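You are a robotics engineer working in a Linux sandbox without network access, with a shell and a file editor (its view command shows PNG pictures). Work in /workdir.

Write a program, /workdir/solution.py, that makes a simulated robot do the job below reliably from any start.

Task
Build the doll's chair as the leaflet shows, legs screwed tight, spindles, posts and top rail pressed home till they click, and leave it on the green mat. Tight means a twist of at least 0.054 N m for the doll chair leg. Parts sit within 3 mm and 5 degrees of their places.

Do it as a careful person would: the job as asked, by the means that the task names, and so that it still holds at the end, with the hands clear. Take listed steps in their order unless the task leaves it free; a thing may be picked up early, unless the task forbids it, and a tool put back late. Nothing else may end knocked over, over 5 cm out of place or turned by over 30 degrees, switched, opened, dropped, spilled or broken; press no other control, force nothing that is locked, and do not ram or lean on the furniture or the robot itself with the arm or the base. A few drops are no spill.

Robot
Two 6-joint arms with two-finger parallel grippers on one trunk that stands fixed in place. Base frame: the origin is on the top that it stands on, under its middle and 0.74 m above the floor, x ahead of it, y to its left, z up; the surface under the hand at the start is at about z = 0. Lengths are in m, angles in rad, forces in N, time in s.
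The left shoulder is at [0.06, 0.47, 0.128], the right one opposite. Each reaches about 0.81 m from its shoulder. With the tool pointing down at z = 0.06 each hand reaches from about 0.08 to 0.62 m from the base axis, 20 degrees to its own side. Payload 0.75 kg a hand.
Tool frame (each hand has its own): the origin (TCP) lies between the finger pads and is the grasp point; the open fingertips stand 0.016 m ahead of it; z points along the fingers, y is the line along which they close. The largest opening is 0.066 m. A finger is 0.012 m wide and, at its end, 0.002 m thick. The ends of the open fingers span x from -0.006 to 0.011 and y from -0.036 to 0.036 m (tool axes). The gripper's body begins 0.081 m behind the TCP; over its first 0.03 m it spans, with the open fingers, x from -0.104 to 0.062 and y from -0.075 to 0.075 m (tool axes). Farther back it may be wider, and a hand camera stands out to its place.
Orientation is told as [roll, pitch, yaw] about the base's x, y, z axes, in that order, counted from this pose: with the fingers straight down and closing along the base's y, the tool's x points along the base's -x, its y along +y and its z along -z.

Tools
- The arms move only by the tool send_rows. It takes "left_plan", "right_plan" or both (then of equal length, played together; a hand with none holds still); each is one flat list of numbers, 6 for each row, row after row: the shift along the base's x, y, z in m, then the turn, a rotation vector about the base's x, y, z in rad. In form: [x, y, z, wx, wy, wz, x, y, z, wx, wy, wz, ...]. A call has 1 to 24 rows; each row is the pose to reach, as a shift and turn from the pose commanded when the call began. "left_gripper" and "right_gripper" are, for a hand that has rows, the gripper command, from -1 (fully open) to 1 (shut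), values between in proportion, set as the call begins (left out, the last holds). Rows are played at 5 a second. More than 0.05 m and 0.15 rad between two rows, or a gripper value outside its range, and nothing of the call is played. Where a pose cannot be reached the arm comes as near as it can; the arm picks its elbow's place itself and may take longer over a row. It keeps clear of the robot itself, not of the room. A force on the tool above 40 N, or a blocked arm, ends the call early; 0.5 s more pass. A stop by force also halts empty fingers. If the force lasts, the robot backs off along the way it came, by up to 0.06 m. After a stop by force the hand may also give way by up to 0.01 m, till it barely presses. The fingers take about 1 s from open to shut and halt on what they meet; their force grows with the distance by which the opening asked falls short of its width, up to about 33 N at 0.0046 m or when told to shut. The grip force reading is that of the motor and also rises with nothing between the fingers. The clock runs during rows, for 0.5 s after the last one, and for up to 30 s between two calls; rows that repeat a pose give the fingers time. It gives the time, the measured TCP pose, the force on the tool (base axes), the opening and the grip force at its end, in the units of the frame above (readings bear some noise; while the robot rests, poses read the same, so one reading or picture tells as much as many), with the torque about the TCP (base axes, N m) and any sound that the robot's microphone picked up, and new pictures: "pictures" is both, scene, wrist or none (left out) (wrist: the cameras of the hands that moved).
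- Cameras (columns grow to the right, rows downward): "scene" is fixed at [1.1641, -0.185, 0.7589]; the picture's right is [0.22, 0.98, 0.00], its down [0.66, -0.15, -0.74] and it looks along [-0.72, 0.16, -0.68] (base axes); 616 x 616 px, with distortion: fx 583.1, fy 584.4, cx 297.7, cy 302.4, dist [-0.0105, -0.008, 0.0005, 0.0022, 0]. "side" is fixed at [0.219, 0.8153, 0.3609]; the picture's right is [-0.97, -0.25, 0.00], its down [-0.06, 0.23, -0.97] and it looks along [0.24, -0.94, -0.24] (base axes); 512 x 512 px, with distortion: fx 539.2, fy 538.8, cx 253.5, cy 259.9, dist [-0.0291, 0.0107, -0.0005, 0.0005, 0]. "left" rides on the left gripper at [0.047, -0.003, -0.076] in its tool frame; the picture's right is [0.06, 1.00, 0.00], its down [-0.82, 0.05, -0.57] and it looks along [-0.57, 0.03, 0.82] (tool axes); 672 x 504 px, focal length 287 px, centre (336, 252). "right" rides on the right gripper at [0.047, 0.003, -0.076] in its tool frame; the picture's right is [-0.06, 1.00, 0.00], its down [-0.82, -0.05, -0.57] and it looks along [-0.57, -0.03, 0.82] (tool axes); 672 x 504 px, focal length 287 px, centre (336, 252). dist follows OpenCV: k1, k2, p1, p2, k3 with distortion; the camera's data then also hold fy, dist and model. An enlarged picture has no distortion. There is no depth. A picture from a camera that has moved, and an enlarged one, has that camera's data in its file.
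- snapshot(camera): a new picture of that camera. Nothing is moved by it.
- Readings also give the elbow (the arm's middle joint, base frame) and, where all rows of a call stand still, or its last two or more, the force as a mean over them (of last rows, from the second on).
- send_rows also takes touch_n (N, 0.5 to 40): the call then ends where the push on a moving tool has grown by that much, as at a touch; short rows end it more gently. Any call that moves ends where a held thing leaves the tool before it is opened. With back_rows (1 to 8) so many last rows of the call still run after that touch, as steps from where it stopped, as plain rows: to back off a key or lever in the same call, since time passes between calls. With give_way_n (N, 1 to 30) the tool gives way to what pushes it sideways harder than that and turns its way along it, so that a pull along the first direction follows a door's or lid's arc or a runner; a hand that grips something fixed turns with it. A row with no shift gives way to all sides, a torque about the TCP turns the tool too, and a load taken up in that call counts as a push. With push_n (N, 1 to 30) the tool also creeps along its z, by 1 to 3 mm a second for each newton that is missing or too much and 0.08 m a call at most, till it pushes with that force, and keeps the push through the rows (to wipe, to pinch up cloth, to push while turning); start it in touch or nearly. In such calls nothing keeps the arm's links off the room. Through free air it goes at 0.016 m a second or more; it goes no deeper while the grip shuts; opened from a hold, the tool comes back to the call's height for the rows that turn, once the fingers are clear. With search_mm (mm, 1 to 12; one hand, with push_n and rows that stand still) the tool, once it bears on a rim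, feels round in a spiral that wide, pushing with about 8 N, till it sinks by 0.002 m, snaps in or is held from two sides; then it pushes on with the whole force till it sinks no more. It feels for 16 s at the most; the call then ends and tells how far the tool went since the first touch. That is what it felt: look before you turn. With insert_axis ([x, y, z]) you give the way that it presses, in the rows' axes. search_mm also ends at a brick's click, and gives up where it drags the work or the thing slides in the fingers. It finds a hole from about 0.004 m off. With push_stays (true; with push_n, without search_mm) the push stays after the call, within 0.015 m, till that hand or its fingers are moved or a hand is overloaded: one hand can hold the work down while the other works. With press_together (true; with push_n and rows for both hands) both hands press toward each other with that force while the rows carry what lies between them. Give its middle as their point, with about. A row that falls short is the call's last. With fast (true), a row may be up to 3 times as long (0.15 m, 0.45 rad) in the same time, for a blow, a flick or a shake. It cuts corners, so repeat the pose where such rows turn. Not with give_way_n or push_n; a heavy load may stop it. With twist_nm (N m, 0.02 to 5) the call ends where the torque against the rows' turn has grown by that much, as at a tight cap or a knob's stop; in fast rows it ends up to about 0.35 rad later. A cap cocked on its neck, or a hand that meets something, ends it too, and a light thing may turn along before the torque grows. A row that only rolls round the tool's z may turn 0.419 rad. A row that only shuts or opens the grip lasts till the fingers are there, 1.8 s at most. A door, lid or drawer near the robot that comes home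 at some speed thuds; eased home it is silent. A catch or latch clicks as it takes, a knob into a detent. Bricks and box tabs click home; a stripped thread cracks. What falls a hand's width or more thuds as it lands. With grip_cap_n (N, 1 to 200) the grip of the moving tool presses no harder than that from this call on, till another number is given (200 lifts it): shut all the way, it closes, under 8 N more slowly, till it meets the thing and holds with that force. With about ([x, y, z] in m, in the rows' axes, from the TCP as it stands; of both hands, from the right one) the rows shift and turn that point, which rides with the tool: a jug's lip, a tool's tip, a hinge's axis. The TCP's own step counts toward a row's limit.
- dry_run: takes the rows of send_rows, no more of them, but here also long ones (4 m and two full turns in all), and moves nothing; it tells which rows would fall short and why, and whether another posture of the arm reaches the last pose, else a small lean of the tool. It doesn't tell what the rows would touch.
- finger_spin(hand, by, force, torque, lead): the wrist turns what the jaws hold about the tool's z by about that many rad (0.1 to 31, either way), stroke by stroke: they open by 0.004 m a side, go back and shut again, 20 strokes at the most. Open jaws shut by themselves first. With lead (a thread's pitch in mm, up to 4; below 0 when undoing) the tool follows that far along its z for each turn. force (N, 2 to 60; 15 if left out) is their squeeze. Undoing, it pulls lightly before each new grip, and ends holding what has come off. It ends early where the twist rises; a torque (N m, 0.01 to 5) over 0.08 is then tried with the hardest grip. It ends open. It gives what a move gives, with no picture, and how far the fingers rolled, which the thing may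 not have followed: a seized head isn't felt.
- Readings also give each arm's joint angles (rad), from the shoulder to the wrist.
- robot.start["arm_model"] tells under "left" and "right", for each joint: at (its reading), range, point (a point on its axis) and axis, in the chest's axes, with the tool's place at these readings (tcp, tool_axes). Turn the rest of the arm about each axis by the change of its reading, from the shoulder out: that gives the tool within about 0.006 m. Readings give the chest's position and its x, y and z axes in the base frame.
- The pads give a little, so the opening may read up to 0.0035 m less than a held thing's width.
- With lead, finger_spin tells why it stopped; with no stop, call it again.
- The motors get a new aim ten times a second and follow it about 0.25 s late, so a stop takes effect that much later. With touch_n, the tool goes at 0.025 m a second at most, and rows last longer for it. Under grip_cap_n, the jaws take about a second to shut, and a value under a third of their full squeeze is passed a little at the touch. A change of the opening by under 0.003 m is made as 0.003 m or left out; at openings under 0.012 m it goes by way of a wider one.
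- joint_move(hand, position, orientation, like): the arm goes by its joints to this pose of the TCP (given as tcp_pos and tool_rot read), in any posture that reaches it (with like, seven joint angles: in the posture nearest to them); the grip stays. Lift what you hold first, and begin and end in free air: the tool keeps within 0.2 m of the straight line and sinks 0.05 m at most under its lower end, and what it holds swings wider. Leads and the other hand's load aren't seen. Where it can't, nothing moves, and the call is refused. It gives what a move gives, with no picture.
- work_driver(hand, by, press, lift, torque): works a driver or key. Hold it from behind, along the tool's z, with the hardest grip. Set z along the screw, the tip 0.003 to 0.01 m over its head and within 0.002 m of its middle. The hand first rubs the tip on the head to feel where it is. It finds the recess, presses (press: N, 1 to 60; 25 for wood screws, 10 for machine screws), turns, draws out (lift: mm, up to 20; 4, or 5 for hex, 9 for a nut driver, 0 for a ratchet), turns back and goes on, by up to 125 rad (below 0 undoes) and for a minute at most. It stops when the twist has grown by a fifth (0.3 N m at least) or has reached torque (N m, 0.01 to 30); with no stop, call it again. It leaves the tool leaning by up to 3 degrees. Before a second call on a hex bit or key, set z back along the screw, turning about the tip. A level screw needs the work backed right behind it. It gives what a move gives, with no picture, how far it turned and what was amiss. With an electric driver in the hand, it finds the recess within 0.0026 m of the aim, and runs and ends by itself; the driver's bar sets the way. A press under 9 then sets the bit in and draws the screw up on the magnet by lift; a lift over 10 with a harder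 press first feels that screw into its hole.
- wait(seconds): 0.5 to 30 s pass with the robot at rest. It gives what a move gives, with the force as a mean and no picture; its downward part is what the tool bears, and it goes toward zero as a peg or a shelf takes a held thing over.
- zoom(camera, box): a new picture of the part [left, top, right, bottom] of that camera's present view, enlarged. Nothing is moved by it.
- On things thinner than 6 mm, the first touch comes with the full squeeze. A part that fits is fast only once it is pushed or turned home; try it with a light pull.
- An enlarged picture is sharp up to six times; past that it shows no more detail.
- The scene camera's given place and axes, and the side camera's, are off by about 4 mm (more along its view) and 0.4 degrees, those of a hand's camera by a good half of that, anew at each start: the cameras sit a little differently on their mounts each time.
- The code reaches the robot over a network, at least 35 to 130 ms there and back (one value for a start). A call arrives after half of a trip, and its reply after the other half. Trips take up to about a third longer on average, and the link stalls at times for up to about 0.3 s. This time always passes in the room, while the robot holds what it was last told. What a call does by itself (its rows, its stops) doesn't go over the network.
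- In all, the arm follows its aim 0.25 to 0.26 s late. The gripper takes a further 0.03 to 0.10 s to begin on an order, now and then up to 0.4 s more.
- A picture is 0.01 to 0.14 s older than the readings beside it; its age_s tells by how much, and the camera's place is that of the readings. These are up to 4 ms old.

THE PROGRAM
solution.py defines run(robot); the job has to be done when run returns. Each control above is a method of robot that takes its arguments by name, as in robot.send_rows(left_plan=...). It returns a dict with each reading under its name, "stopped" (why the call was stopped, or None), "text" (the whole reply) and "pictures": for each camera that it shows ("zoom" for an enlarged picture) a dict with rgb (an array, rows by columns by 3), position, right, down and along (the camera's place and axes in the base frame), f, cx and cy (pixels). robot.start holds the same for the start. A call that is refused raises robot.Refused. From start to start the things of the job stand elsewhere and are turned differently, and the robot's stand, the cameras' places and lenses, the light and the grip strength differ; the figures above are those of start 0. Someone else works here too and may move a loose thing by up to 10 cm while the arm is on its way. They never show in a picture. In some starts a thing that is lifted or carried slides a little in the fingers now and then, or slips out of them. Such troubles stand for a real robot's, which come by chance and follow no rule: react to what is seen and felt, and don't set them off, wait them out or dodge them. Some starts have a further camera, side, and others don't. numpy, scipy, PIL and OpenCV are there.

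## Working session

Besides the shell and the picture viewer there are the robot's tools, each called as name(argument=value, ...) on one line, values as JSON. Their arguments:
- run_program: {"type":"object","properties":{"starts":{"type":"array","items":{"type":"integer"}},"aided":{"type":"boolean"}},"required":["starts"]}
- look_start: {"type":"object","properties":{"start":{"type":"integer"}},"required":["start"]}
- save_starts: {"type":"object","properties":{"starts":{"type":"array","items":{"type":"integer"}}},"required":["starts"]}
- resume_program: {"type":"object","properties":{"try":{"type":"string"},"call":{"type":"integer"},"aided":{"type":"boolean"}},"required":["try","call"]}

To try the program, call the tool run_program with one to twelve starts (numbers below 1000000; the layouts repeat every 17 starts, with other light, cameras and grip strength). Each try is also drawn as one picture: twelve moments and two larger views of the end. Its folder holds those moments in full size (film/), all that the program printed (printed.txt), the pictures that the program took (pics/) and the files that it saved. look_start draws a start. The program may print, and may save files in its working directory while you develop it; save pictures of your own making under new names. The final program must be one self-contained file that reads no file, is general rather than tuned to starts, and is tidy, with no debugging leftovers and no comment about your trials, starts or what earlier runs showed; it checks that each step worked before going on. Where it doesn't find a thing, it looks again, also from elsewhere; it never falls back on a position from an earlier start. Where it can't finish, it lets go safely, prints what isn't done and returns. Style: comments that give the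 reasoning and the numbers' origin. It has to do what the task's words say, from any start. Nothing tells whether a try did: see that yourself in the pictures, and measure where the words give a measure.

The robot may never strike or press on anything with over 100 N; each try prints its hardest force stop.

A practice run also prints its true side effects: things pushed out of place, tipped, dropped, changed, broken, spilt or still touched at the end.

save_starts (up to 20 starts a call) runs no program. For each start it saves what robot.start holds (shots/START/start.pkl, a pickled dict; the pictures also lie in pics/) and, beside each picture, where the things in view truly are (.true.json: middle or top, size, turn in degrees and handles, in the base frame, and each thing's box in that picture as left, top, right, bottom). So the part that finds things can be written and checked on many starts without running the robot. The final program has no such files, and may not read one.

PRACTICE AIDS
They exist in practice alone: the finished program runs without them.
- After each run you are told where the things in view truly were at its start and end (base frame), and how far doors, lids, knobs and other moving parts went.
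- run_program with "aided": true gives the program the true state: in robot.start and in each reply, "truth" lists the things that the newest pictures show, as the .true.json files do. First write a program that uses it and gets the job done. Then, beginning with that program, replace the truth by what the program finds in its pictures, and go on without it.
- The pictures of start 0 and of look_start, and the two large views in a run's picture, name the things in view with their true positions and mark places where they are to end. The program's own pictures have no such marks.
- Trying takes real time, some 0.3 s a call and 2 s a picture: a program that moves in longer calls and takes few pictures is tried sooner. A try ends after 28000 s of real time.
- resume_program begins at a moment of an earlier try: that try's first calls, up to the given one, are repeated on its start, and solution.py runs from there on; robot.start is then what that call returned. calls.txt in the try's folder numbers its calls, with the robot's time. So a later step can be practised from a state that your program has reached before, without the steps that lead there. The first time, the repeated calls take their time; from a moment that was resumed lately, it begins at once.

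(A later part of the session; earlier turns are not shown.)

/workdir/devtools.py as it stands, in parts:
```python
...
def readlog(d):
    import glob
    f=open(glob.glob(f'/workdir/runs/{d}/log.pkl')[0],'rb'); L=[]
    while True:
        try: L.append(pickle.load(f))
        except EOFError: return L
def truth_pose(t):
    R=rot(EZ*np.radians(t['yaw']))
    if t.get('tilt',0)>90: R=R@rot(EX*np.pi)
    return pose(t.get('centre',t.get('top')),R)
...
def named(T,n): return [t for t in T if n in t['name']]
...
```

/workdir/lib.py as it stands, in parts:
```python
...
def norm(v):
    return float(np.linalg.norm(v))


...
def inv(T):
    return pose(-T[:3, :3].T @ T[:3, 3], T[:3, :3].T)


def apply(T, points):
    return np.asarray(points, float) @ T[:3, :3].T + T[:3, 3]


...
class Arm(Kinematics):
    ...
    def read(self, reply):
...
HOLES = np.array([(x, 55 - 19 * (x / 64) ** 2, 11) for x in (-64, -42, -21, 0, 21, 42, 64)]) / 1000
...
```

```bash
cd /workdir && grep "lean" runs/037_start14/notes.txt | sed -n '1,8p;14p;20p;26p' | cut -c1-250; grep "TRY" runs/037_start14/notes.txt | cut -c1-250;  grep "held" runs/037_start14/notes.txt | cut -c1-100
```

```text
[6 1569s] lean [[0.4, 0.2, -0.5], [0.0, -0.2, -0.8], [-0.6, 0.7, 0.1], [0.2, -0.1, -0.4], [5.1, 0.1, -0.0], [-0.4, -0.4, 0.1], [0.6, 0.4, 0.1]] [2, 0, 0, 0, 0, 0, 1]
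[10 1631s] lean [[0.4, 0.2, -0.6], [0.0, -0.2, -0.5], [-0.6, 0.7, -0.0], [0.2, -0.2, -0.5], [5.1, -0.0, -0.2], [-0.4, -0.4, 0.1], [0.6, 0.3, -0.0]] [2, 0, 0, 0, 0, 0, 1]
[14 1693s] lean [[0.4, 0.2, -0.7], [0.0, -0.2, -0.6], [-0.6, 0.7, -0.0], [0.2, -0.2, -0.3], [5.1, -0.0, -0.2], [-0.4, -0.5, 0.1], [0.6, 0.4, 0.1]] [2, 0, 0, 0, 0, 0, 1]
[18 1755s] lean [[0.4, 0.1, -0.6], [0.0, -0.2, -0.4], [-0.6, 0.7, 0.0], [0.2, -0.2, -0.5], [5.1, -0.0, 0.1], [-0.4, -0.5, 0.1], [0.6, 0.4, 0.1]] [2, 0, 0, 0, 0, 0, 1]
[22 1817s] lean [[0.4, 0.1, -0.5], [0.0, -0.2, -0.5], [-0.6, 0.7, -0.0], [0.2, -0.1, -0.5], [5.1, 0.0, 0.1], [-0.4, -0.5, 0.1], [0.6, 0.4, 0.0]] [2, 0, 0, 0, 0, 0, 1]
[56 1916s] lean [[0.0, 0.7, -0.6], [-0.3, 0.2, -0.3], [-0.6, 0.6, 0.2], [-0.2, 0.2, -0.6], [5.1, 1.1, -0.1], [-0.7, 0.1, -0.0], [0.3, 0.5, 0.1]]
[81 1940s] lean [[-0.1, 0.8, -0.4], [-0.4, 0.3, -0.5], [-0.7, 0.7, 0.2], [-0.3, 0.3, -1.3], [3.9, 1.2, -2.6], [-0.7, 0.4, -0.1], [0.2, 0.4, 0.1]]
[96 1954s] lean [[-0.0, 0.6, -0.6], [-0.3, 0.3, -0.3], [-0.7, 0.9, 0.0], [-0.2, 0.3, -1.1], [0.8, -1.1, -0.1], [-0.3, 0.5, -0.1], [0.2, -0.5, 0.0]]
[201 2051s] lean [[-0.3, 0.2, -0.7], [-0.4, 0.2, -1.9], [-0.9, 0.8, -0.1], [-0.3, 0.1, -0.9], [0.0, -1.6, 0.1], [-0.3, 0.3, -0.2], [-0.2, -0.6, -0.3]]
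[297 2137s] lean [[-0.2, 0.3, -0.6], [-0.4, 0.2, -1.3], [-0.6, 0.5, -0.2], [-0.4, 0.1, -0.8], [0.4, -1.1, 0.2], [-0.1, 0.5, -0.1], [0.2, -1.0, -0.3]]
[379 2208s] lean [[-0.3, 0.2, -0.8], [-0.3, 0.1, -0.8], [-0.8, 0.5, -0.3], [-1.4, -0.7, 0.1], [-0.1, -0.3, -2.7], [-0.2, 0.4, -0.2], [-0.7, -1.3, -0.5]]
[50 1914s] TRY (0, 0, 0) [0.2, -0.5, 3.3, 2.1, -1.8, -2.4] [-0.8, -0.3, 1.9, -0.1, -1.6, 4.6] [0.5, 0.5, 0.4, 5.8, -15.3, 7.3] ([0.388, -0.014, 0.281], 35.0, 1, [0.265, 0.297])
[75 1938s] TRY (0, 0, 0) [-0.5, -0.0, 2.1, -1.1, 4.7, -3.7] [-0.5, -0.0, 1.3, 3.3, -2.8, -4.1] [-0.2, -0.3, 0.0, 6.7, -19.4, -3.5] ([0.388, -0.016, 0.281], 34.0, 1, [0.265, 0.298])
[90 1952s] TRY (0, 0, 0) [0.4, -0.3, 2.6, -4.0, -1.1, 1.5] [-0.4, -0.2, 0.6, 0.7, -5.6, 3.1] [0.4, -0.0, -3.5, 6.9, -7.3, -4.9] ([0.388, -0.015, 0.278], 34.0, 1, [0.262, 0.294])
[110 1970s] TRY (1, 0, 0) [1.2, 0.5, 3.7, 7.6, -0.3, -0.3] [1.0, 0.2, -2.0, 1.6, 7.3, 0.5] [0.6, 0.7, -6.0, 9.9, 2.4, -2.6] ([0.388, -0.014, 0.275], 34.0, 1, [0.259, 0.291])
[134 1994s] TRY (-1, 0, 0) [-0.8, 0.4, 3.9, 4.6, -6.8, 6.3] [-0.5, -0.7, 3.3, 4.4, -7.8, -0.7] [-0.3, -0.1, -5.7, 7.0, -3.1, 1.1] ([0.388, -0.015, 0.275], 34.0, 1, [0.26, 0.291])
[148 2006s] TRY (0, 1, 0) [-0.1, 1.5, 3.9, 0.3, -0.9, 4.8] [0.5, 1.8, 0.5, 3.6, -3.3, -1.9] [0.4, 0.5, -5.8, 2.6, -4.3, -4.8] ([0.387, -0.015, 0.276], 34.0, 1, [0.26, 0.291])
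[167 2024s] TRY (0, -1, 0) [-0.2, -0.6, 1.8, 3.6, 3.2, -1.1] [0.2, -1.6, 1.6, -0.0, -3.5, -3.9] [-0.1, -0.6, -3.4, 5.9, -9.2, -2.0] ([0.387, -0.016, 0.278], 35.0, 1, [0.262, 0.293])
[179 2034s] TRY (2, 0, 0) [2.4, -0.2, 2.2, -2.0, 7.7, -2.4] [0.6, -0.9, 1.0, -0.8, 5.5, -1.2] [0.1, -0.3, -6.2, 2.3, 1.1, -2.0] ([0.387, -0.016, 0.275], 34.0, 1, [0.259, 0.291])
[195 2049s] TRY (-2, 0, 0) [-1.7, 0.3, 3.6, 3.3, -0.4, 3.4] [-2.1, 0.3, 2.9, 2.0, 1.7, 1.1] [-1.8, -0.4, -6.4, 2.3, -1.5, -1.6] ([0.385, -0.017, 0.275], 34.0, 1, [0.259, 0.291])
[214 2067s] TRY (0, 2, 0) [-0.1, 2.0, 2.6, -0.9, 1.9, 4.2] [-0.4, 1.7, 1.5, -2.7, 6.1, 4.2] [0.1, 0.6, -5.9, 0.2, -0.3, 0.3] ([0.385, -0.016, 0.276], 35.0, 1, [0.26, 0.292])
[227 2078s] TRY (0, -2, 0) [-0.3, -2.1, 3.2, 1.1, 4.3, -4.7] [-0.4, -2.7, 2.3, 1.7, -4.9, -3.5] [-1.0, -3.8, 1.0, 1.5, -21.0, -2.3] ([0.387, -0.02, 0.283], 35.0, 1, [0.266, 0.299])
[248 2098s] TRY (0, 0, 15) [0.0, 0.5, 2.2, -2.0, 0.1, 20.9] [0.7, 1.2, 1.1, 1.4, -3.3, 22.2] [0.1, 0.3, -3.8, 4.3, -10.7, 20.4] ([0.385, -0.016, 0.278], 36.0, 1, [0.262, 0.293])
[264 2112s] TRY (0, 0, -15) [-0.4, -0.3, 4.1, -1.3, -2.4, -17.6] [-0.1, 0.5, -1.3, -1.0, 0.6, -15.7] [-0.9, 0.3, -2.9, 0.5, -5.7, -11.8] ([0.384, -0.017, 0.278], 35.0, 1, [0.263, 0.294])
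[277 2123s] TRY (0, 0, 30) [-0.0, -0.3, 3.6, 5.6, 3.6, 31.7] [0.3, -1.4, -0.1, 2.0, -3.2, 28.7] [-0.6, 0.0, -3.0, 6.1, -12.7, 28.3] ([0.385, -0.017, 0.278], 37.0, 1, [0.263, 0.294])
[291 2135s] TRY (0, 0, -30) [-0.4, 0.3, 4.0, -0.5, -0.2, -27.6] [0.9, 0.3, -0.1, 2.1, -3.5, -23.9] [0.4, -0.1, -2.9, 3.5, -10.8, -21.1] ([0.385, -0.016, 0.279], 35.0, 1, [0.263, 0.294])
[304 2146s] TRY (0, 0, 0) [0.6, 0.2, 3.2, 6.6, -3.1, -1.6] [0.8, 1.0, 1.8, 3.1, -1.7, 6.0] [0.2, 0.4, -5.6, 5.1, -3.0, 5.8] ([0.385, -0.016, 0.276], 36.0, 1, [0.26, 0.291])
[317 2157s] TRY (3, 0, 0) [3.1, 0.3, 3.2, -2.1, -1.4, -1.9] [3.8, 1.1, 2.7, -0.6, -8.6, 1.1] [2.1, 0.0, 1.3, 5.7, -23.4, 2.3] ([0.387, -0.015, 0.283], 36.0, 1, [0.267, 0.299])
[334 2173s] TRY (-3, 0, 0) [-3.3, -0.0, 3.1, -1.5, 2.1, -0.0] [-2.3, 0.9, 5.3, 6.8, -9.8, 3.8] [-1.2, -0.1, -2.3, 11.1, -15.5, 1.4] ([0.384, -0.017, 0.279], 35.0, 1, [0.263, 0.295])
[350 2187s] TRY (0, 3, 0) [-0.3, 3.2, 3.6, 3.9, 2.5, 4.7] [0.2, 3.6, 1.3, 6.7, 1.2, 3.4] [-0.2, 2.8, 0.8, 11.2, -17.5, 8.4] ([0.383, -0.014, 0.282], 36.0, 1, [0.267, 0.298])
[361 2196s] TRY (0, -3, 0) [0.3, -3.3, 3.0, 1.9, 0.7, 0.2] [-0.5, -3.3, 1.0, 0.4, 0.8, 2.8] [-1.3, -2.9, -0.3, 6.0, -7.8, 1.8] ([0.386, -0.019, 0.281], 36.0, 1, [0.266, 0.297])
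[373 2206s] TRY (0, 0, 0) [-0.6, 0.0, 2.7, -1.2, 0.7, -1.8] [-0.4, 0.3, 3.0, 1.4, -2.6, 0.9] [-0.9, -0.0, -3.1, 3.1, -6.9, 1.8] ([0.384, -0.017, 0.278], 36.0, 1, [0.263, 0.294])
[41 1902s] held [0.7, 1.5, 0.7, 11.3, 1.2, 64.1] [0.75 0.62 0.54]
[54 1916s] held [0.2, 0.1, -0.1, 8.8, 0.4, -0.6] [0.71 0.6  0.5 ]
[79 1940s] held [-0.3, -0.2, -0.2, 2.8, 0.3, -0.6] [0.72 0.6  0.46]
[94 1954s] held [0.3, -0.0, 0.0, -0.2, -0.3, -3.1] [0.71 0.59 0.48]
[114 1972s] held [-0.1, 0.1, 0.0, -3.7, -2.8, 2.5] [0.73 0.6  0.48]
[138 1996s] held [-0.0, -0.0, 0.0, -1.7, 0.7, 2.7] [0.74 0.63 0.52]
[152 2008s] held [0.0, 0.2, -0.2, 0.3, -0.5, -3.8] [0.73 0.59 0.51]
[171 2026s] held [0.0, -0.2, 0.1, -5.0, -0.6, 5.4] [0.75 0.65 0.53]
[183 2036s] held [0.3, 0.0, 0.0, 0.0, -4.0, -2.9] [0.74 0.62 0.51]
[199 2051s] held [-0.3, -0.0, -0.0, 3.5, 4.1, 1.7] [0.73 0.64 0.51]
[218 2069s] held [-0.3, -0.1, -0.2, 2.3, -0.4, -1.2] [0.72 0.62 0.49]
[231 2080s] held [0.3, 0.1, 0.1, -0.3, -0.8, 1.2] [0.72 0.61 0.52]
[252 2100s] held [-0.1, -0.1, 0.2, -2.5, -0.5, 0.0] [0.74 0.62 0.53]
[268 2114s] held [0.1, 0.0, -0.2, -1.3, 0.8, 1.0] [0.74 0.63 0.5 ]
[281 2125s] held [-0.3, -0.1, -0.0, 2.5, 1.4, -4.2] [0.72 0.62 0.49]
[295 2137s] held [0.3, 0.1, 0.2, 3.0, 0.1, 1.1] [0.73 0.62 0.52]
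[308 2148s] held [-0.1, -0.4, -0.1, -2.7, -2.9, 2.9] [0.73 0.64 0.52]
[321 2159s] held [0.1, 0.3, -0.0, -6.2, 3.0, 1.5] [0.73 0.64 0.53]
[338 2175s] held [-0.1, 0.1, -0.3, 1.2, -1.8, -2.2] [0.73 0.62 0.48]
[354 2189s] held [-0.1, -0.1, 0.3, 4.7, 2.6, -2.1] [0.73 0.6  0.49]
[365 2198s] held [0.1, 0.3, -0.0, -1.2, -1.0, 1.2] [0.73 0.62 0.58]
[377 2208s] held [0.2, -0.3, -0.1, -1.4, 0.5, 1.5] [0.72 0.63 0.53]
```

```bash
cd /workdir && cat > t5.py <<'E'
# when do fitted uprights get tilted?
from devtools import *
import glob,re,sys
for f in sorted(glob.glob(sys.argv[1]+'/notes.txt')):
    run=f.split('/')[1]; L=readlog(run)
    notes=[(int(m.group(1)),m.group(2)) for m in re.finditer(r'\[(\d+) \d+s\] (== .*|\w+)',open(f).read())]
    last={}; out=[]
    for i,(name,k,r,dt) in enumerate(L):
        T=r.get('truth') or []; s=named(T,'seat')
        if not s or s[0]['centre'][2]<.13 or s[0].get('tilt',0)>2: continue
        S=inv(truth_pose(s[0]))
        for t in T:
            if ('thin' in t['name'] or 'post' in t['name']) and .2<t['centre'][2]<.212:
                p=apply(S,t['centre']); h=int(np.argmin(np.linalg.norm(HOLES[:,:2]-p[:2],axis=1)))
                if norm(HOLES[h,:2]-p[:2])>.012: continue
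                v=t.get('tilt',0)
                if h in last and v>=2 and last[h]<2:
                    prev=[n for n in notes if n[0]<=i]; step=sum(n[1].startswith('== fitting a s') or n[1].startswith('== fitting a p') for n in prev)
                    out.append(f"h{h}/step{step}:{v}@{i}({prev[-1][1][:7]}+{i-prev[-1][0]})")
                last[h]=v
    print(run,' '.join(out))
E
python3 t5.py 'runs/03[56]_*'
```

```text
035_start0 h4/step4:2@881(push+0) h4/step4:2@886(push+0) h6/step7:2@1052(push+0)
035_start13 h0/step6:2@1029(push+0)
036_start1 h1/step1:2@723(push+0) h1/step1:2@725(push+0) h4/step4:2@899(push+0) h5/step5:2@947(started+8)
036_start12 h5/step5:5@1013(== gett+2) h6/step7:2@1303(push+0)
036_start14 h1/step1:2@768(push+0) h2/step2:2@835(push+0) h4/step4:2@952(push+0) h5/step5:2@1005(push+0) h6/step7:2@1122(push+0) h6/step7:2@1168(push+0)
036_start15 h5/step5:2@981(push+0)
036_start16 h1/step1:2@765(push+0) h3/step3:2@875(push+0) h4/step4:2@939(push+0) h4/step4:2@941(push+0)
036_start17 h3/step3:2@859(push+0) h3/step3:2@875(push+0) h4/step4:2@937(push+0) h0/step6:2@1138(push+0)
036_start2 h1/step1:2@767(push+0) h2/step2:2@829(push+0) h6/step7:2@1128(push+0)
036_start27 h1/step1:2@770(push+0) h2/step2:2@827(push+0) h4/step4:2@942(push+0) h6/step7:2@1341(push+0) h6/step7:3@1360(push+0) h6/step7:2@1377(held+10)
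036_start5 h1/step1:2@746(push+0) h4/step4:2@911(push+0) h5/step5:2@960(push+0)
036_start6 h3/step3:2@876(push+0) h4/step4:2@930(push+0)
036_start8 h5/step5:2@1045(push+0) h0/step6:2@1094(push+0)
```

```bash
cd /workdir && python3 - <<'E'
import glob,re,numpy as np,collections
S=collections.defaultdict(list)
for f in sorted(glob.glob('runs/03[56]_*/notes.txt')):
    for l in open(f):
        m=re.match(r'\[(\d+) \d+s\] (seek \w+|work|aloft|pick \w+|held|confirm \w+) .*?\[.*?\] \[?([\d. ]+)',l)
        if m:
            q=[float(x) for x in m.group(3).split()]
            k=m.group(2)
            if k=='work': q=q[:1]
            if k=='held': q=[sorted(q)[-2]]
            if k.startswith('seek') and int(m.group(1))>14: continue
            S[k].append(round(float(np.mean(q)),2))
for k,v in S.items(): print(k,len(v),sorted(v)[:12],np.median(v))
E
grep -h "calibrated" runs/036_*/notes.txt | cut -c1-200 | head -4; grep -h "hold \|fetch\|flip\|restage\|tray " runs/036_*/notes.txt | awk '{print $3,($3=="fetch"||$3=="restage")?$4" "$5:$4}' | sort | uniq -c | sort -k2,2 -k3,4n | awk '{printf "%s:%s:%s(%s) ",$2,$3,$4,$1}' | fold -w 220 | head -20
```

```text
seek leaflet 13 [0.61, 0.68, 0.74, 0.76, 0.79, 0.79, 0.79, 0.82, 0.83, 0.85, 0.86, 0.86] 0.79
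seek mat 13 [0.83, 0.84, 0.91, 0.93, 0.95, 0.96, 0.96, 0.96, 0.96, 0.97, 0.97, 0.97] 0.96
seek seat 13 [0.7, 0.75, 0.76, 0.77, 0.79, 0.79, 0.81, 0.83, 0.83, 0.84, 0.84, 0.84] 0.81
seek tray 26 [0.51, 0.52, 0.57, 0.57, 0.57, 0.58, 0.58, 0.59, 0.6, 0.6, 0.6, 0.6] 0.615
seek rail 13 [0.7, 0.77, 0.79, 0.85, 0.85, 0.86, 0.87, 0.89, 0.89, 0.89, 0.9, 0.91] 0.87
confirm leaflet 12 [0.55, 0.62, 0.73, 0.75, 0.75, 0.75, 0.77, 0.77, 0.78, 0.78, 0.86, 0.89] 0.76
confirm rail 22 [0.07, 0.08, 0.29, 0.29, 0.3, 0.31, 0.33, 0.34, 0.4, 0.44, 0.59, 0.75] 0.6699999999999999
pick leg 52 [0.52, 0.54, 0.55, 0.57, 0.58, 0.6, 0.6, 0.61, 0.61, 0.61, 0.61, 0.62] 0.69
work 510 [0.18, 0.41, 0.46, 0.49, 0.49, 0.5, 0.5, 0.5, 0.52, 0.53, 0.54, 0.54] 0.665
held 347 [0.23, 0.4, 0.45, 0.46, 0.48, 0.48, 0.48, 0.48, 0.48, 0.49, 0.49, 0.5] 0.63
aloft 68 [0.51, 0.51, 0.52, 0.53, 0.54, 0.54, 0.54, 0.55, 0.56, 0.56, 0.56, 0.56] 0.61
confirm spindle 21 [0.6, 0.76, 0.76, 0.77, 0.8, 0.8, 0.81, 0.81, 0.81, 0.81, 0.81, 0.82] 0.81
confirm post 16 [0.57, 0.77, 0.78, 0.79, 0.8, 0.81, 0.81, 0.84, 0.84, 0.84, 0.85, 0.85] 0.84
pick spindle 65 [0.64, 0.65, 0.66, 0.67, 0.67, 0.67, 0.69, 0.69, 0.69, 0.69, 0.69, 0.69] 0.73
pick post 26 [0.59, 0.62, 0.63, 0.65, 0.66, 0.67, 0.67, 0.68, 0.69, 0.69, 0.69, 0.7] 0.705
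pick rail 26 [0.18, 0.27, 0.49, 0.49, 0.59, 0.6, 0.6, 0.6, 0.62, 0.62, 0.63, 0.64] 0.655
confirm mat 18 [0.77, 0.8, 0.86, 0.94, 0.95, 0.95, 0.95, 0.95, 0.95, 0.95, 0.95, 0.95] 0.95
confirm seat 3 [0.2, 0.59, 0.6] 0.59
[40 87s] calibrated left 10 [0.1, 0.4, 0.2, 0.5, 0.4, 0.6, 0.3, 0.5, 1.2, 1.0, 0.5]
[69 146s] calibrated right 10 [0.0, 0.4, 0.2, 0.5, 0.4, 0.6, 0.3, 0.5, 1.2, 1.0, 0.5, 0.1, 0.4, 0.5, 1.0, 0.3, 0.5, 0.6, 0.5, 0.8, 0.5, 0.5]
[40 99s] calibrated left 10 [0.1, 0.5, 0.7, 0.2, 0.6, 0.5, 2.4, 0.3, 0.3, 0.4, 0.6]
[67 154s] calibrated right 10 [0.1, 0.5, 0.7, 0.2, 0.6, 0.5, 2.4, 0.3, 0.3, 0.4, 0.6, 0.1, 0.3, 0.2, 0.7, 0.7, 0.4, 0.3, 0.4, 1.2, 0.2, 0.4]
!!:TROUBLE:(3) fetch:leg:0.18(1) fetch:leg:0.23(1) fetch:leg:0.29(1) fetch:leg:0.38(1) fetch:leg:0.47(1) fetch:leg:0.55(1) fetch:leg:0.59(1) fetch:leg:0.61(1) fetch:leg:0.75(1) fetch:leg:0.8(1) fetch:leg:0.82(1) fetch:le
g:0.89(1) fetch:leg:0.9(1) fetch:post:0.41(1) fetch:post:0.45(1) fetch:post:0.48(1) fetch:post:0.55(1) fetch:post:0.59(1) fetch:rail:0.27(1) fetch:rail:0.3(1) fetch:rail:0.5(1) fetch:rail:0.57(1) fetch:rail:0.6(1) fetch:
rail:0.71(1) fetch:rail:0.82(1) fetch:post:0.58(2) fetch:rail:0.58(2) fetch:rail:0.66(2) fetch:rail:0.74(2) fetch:spindle:0.58(2) fetch:spindle:0.51(3) fetch:spindle:0.67(3) fetch:post:0.56(4) fetch:spindle:0.72(4) fetch
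:leg:0.94(5) fetch:spindle:0.57(5) fetch:spindle:0.55(6) fetch:spindle:0.56(7) fetch:post:0.66(11) fetch:spindle:1.0(11) fetch:leg:0.93(12) fetch:leg:0.96(14) fetch:spindle:0.59(14) flip:0.34:(1) flip:0.52:(1) flip:0.53:
(1) flip:0.58:(3) flip:0.6:(1) flip:0.64:(2) flip:0.69:(1) flip:0.73:(1) hold:0.14:(1) hold:0.44:(1) hold:0.48:(1) hold:0.63:(2) hold:0.66:(1) hold:0.7:(2) hold:0.71:(1) hold:0.81:(1) hold:0.85:(2) hold:0.86:(1) hold:0.8
7:(3) hold:0.88:(1) hold:0.89:(1) hold:0.9:(1) hold:0.91:(2) hold:0.94:(41) hold:0.96:(1) hold:0.97:(66) restage:right:0.0(9) seek:tray:(22) tray:0.64:(1) tray:0.75:(1) tray:0.8:(1) tray:0.86:(1) tray:0.9:(1) tray:0.91:(
1) tray:0.92:(1) tray:0.95:(1) tray:0.99:(1) tray:1.0:(1) 
```

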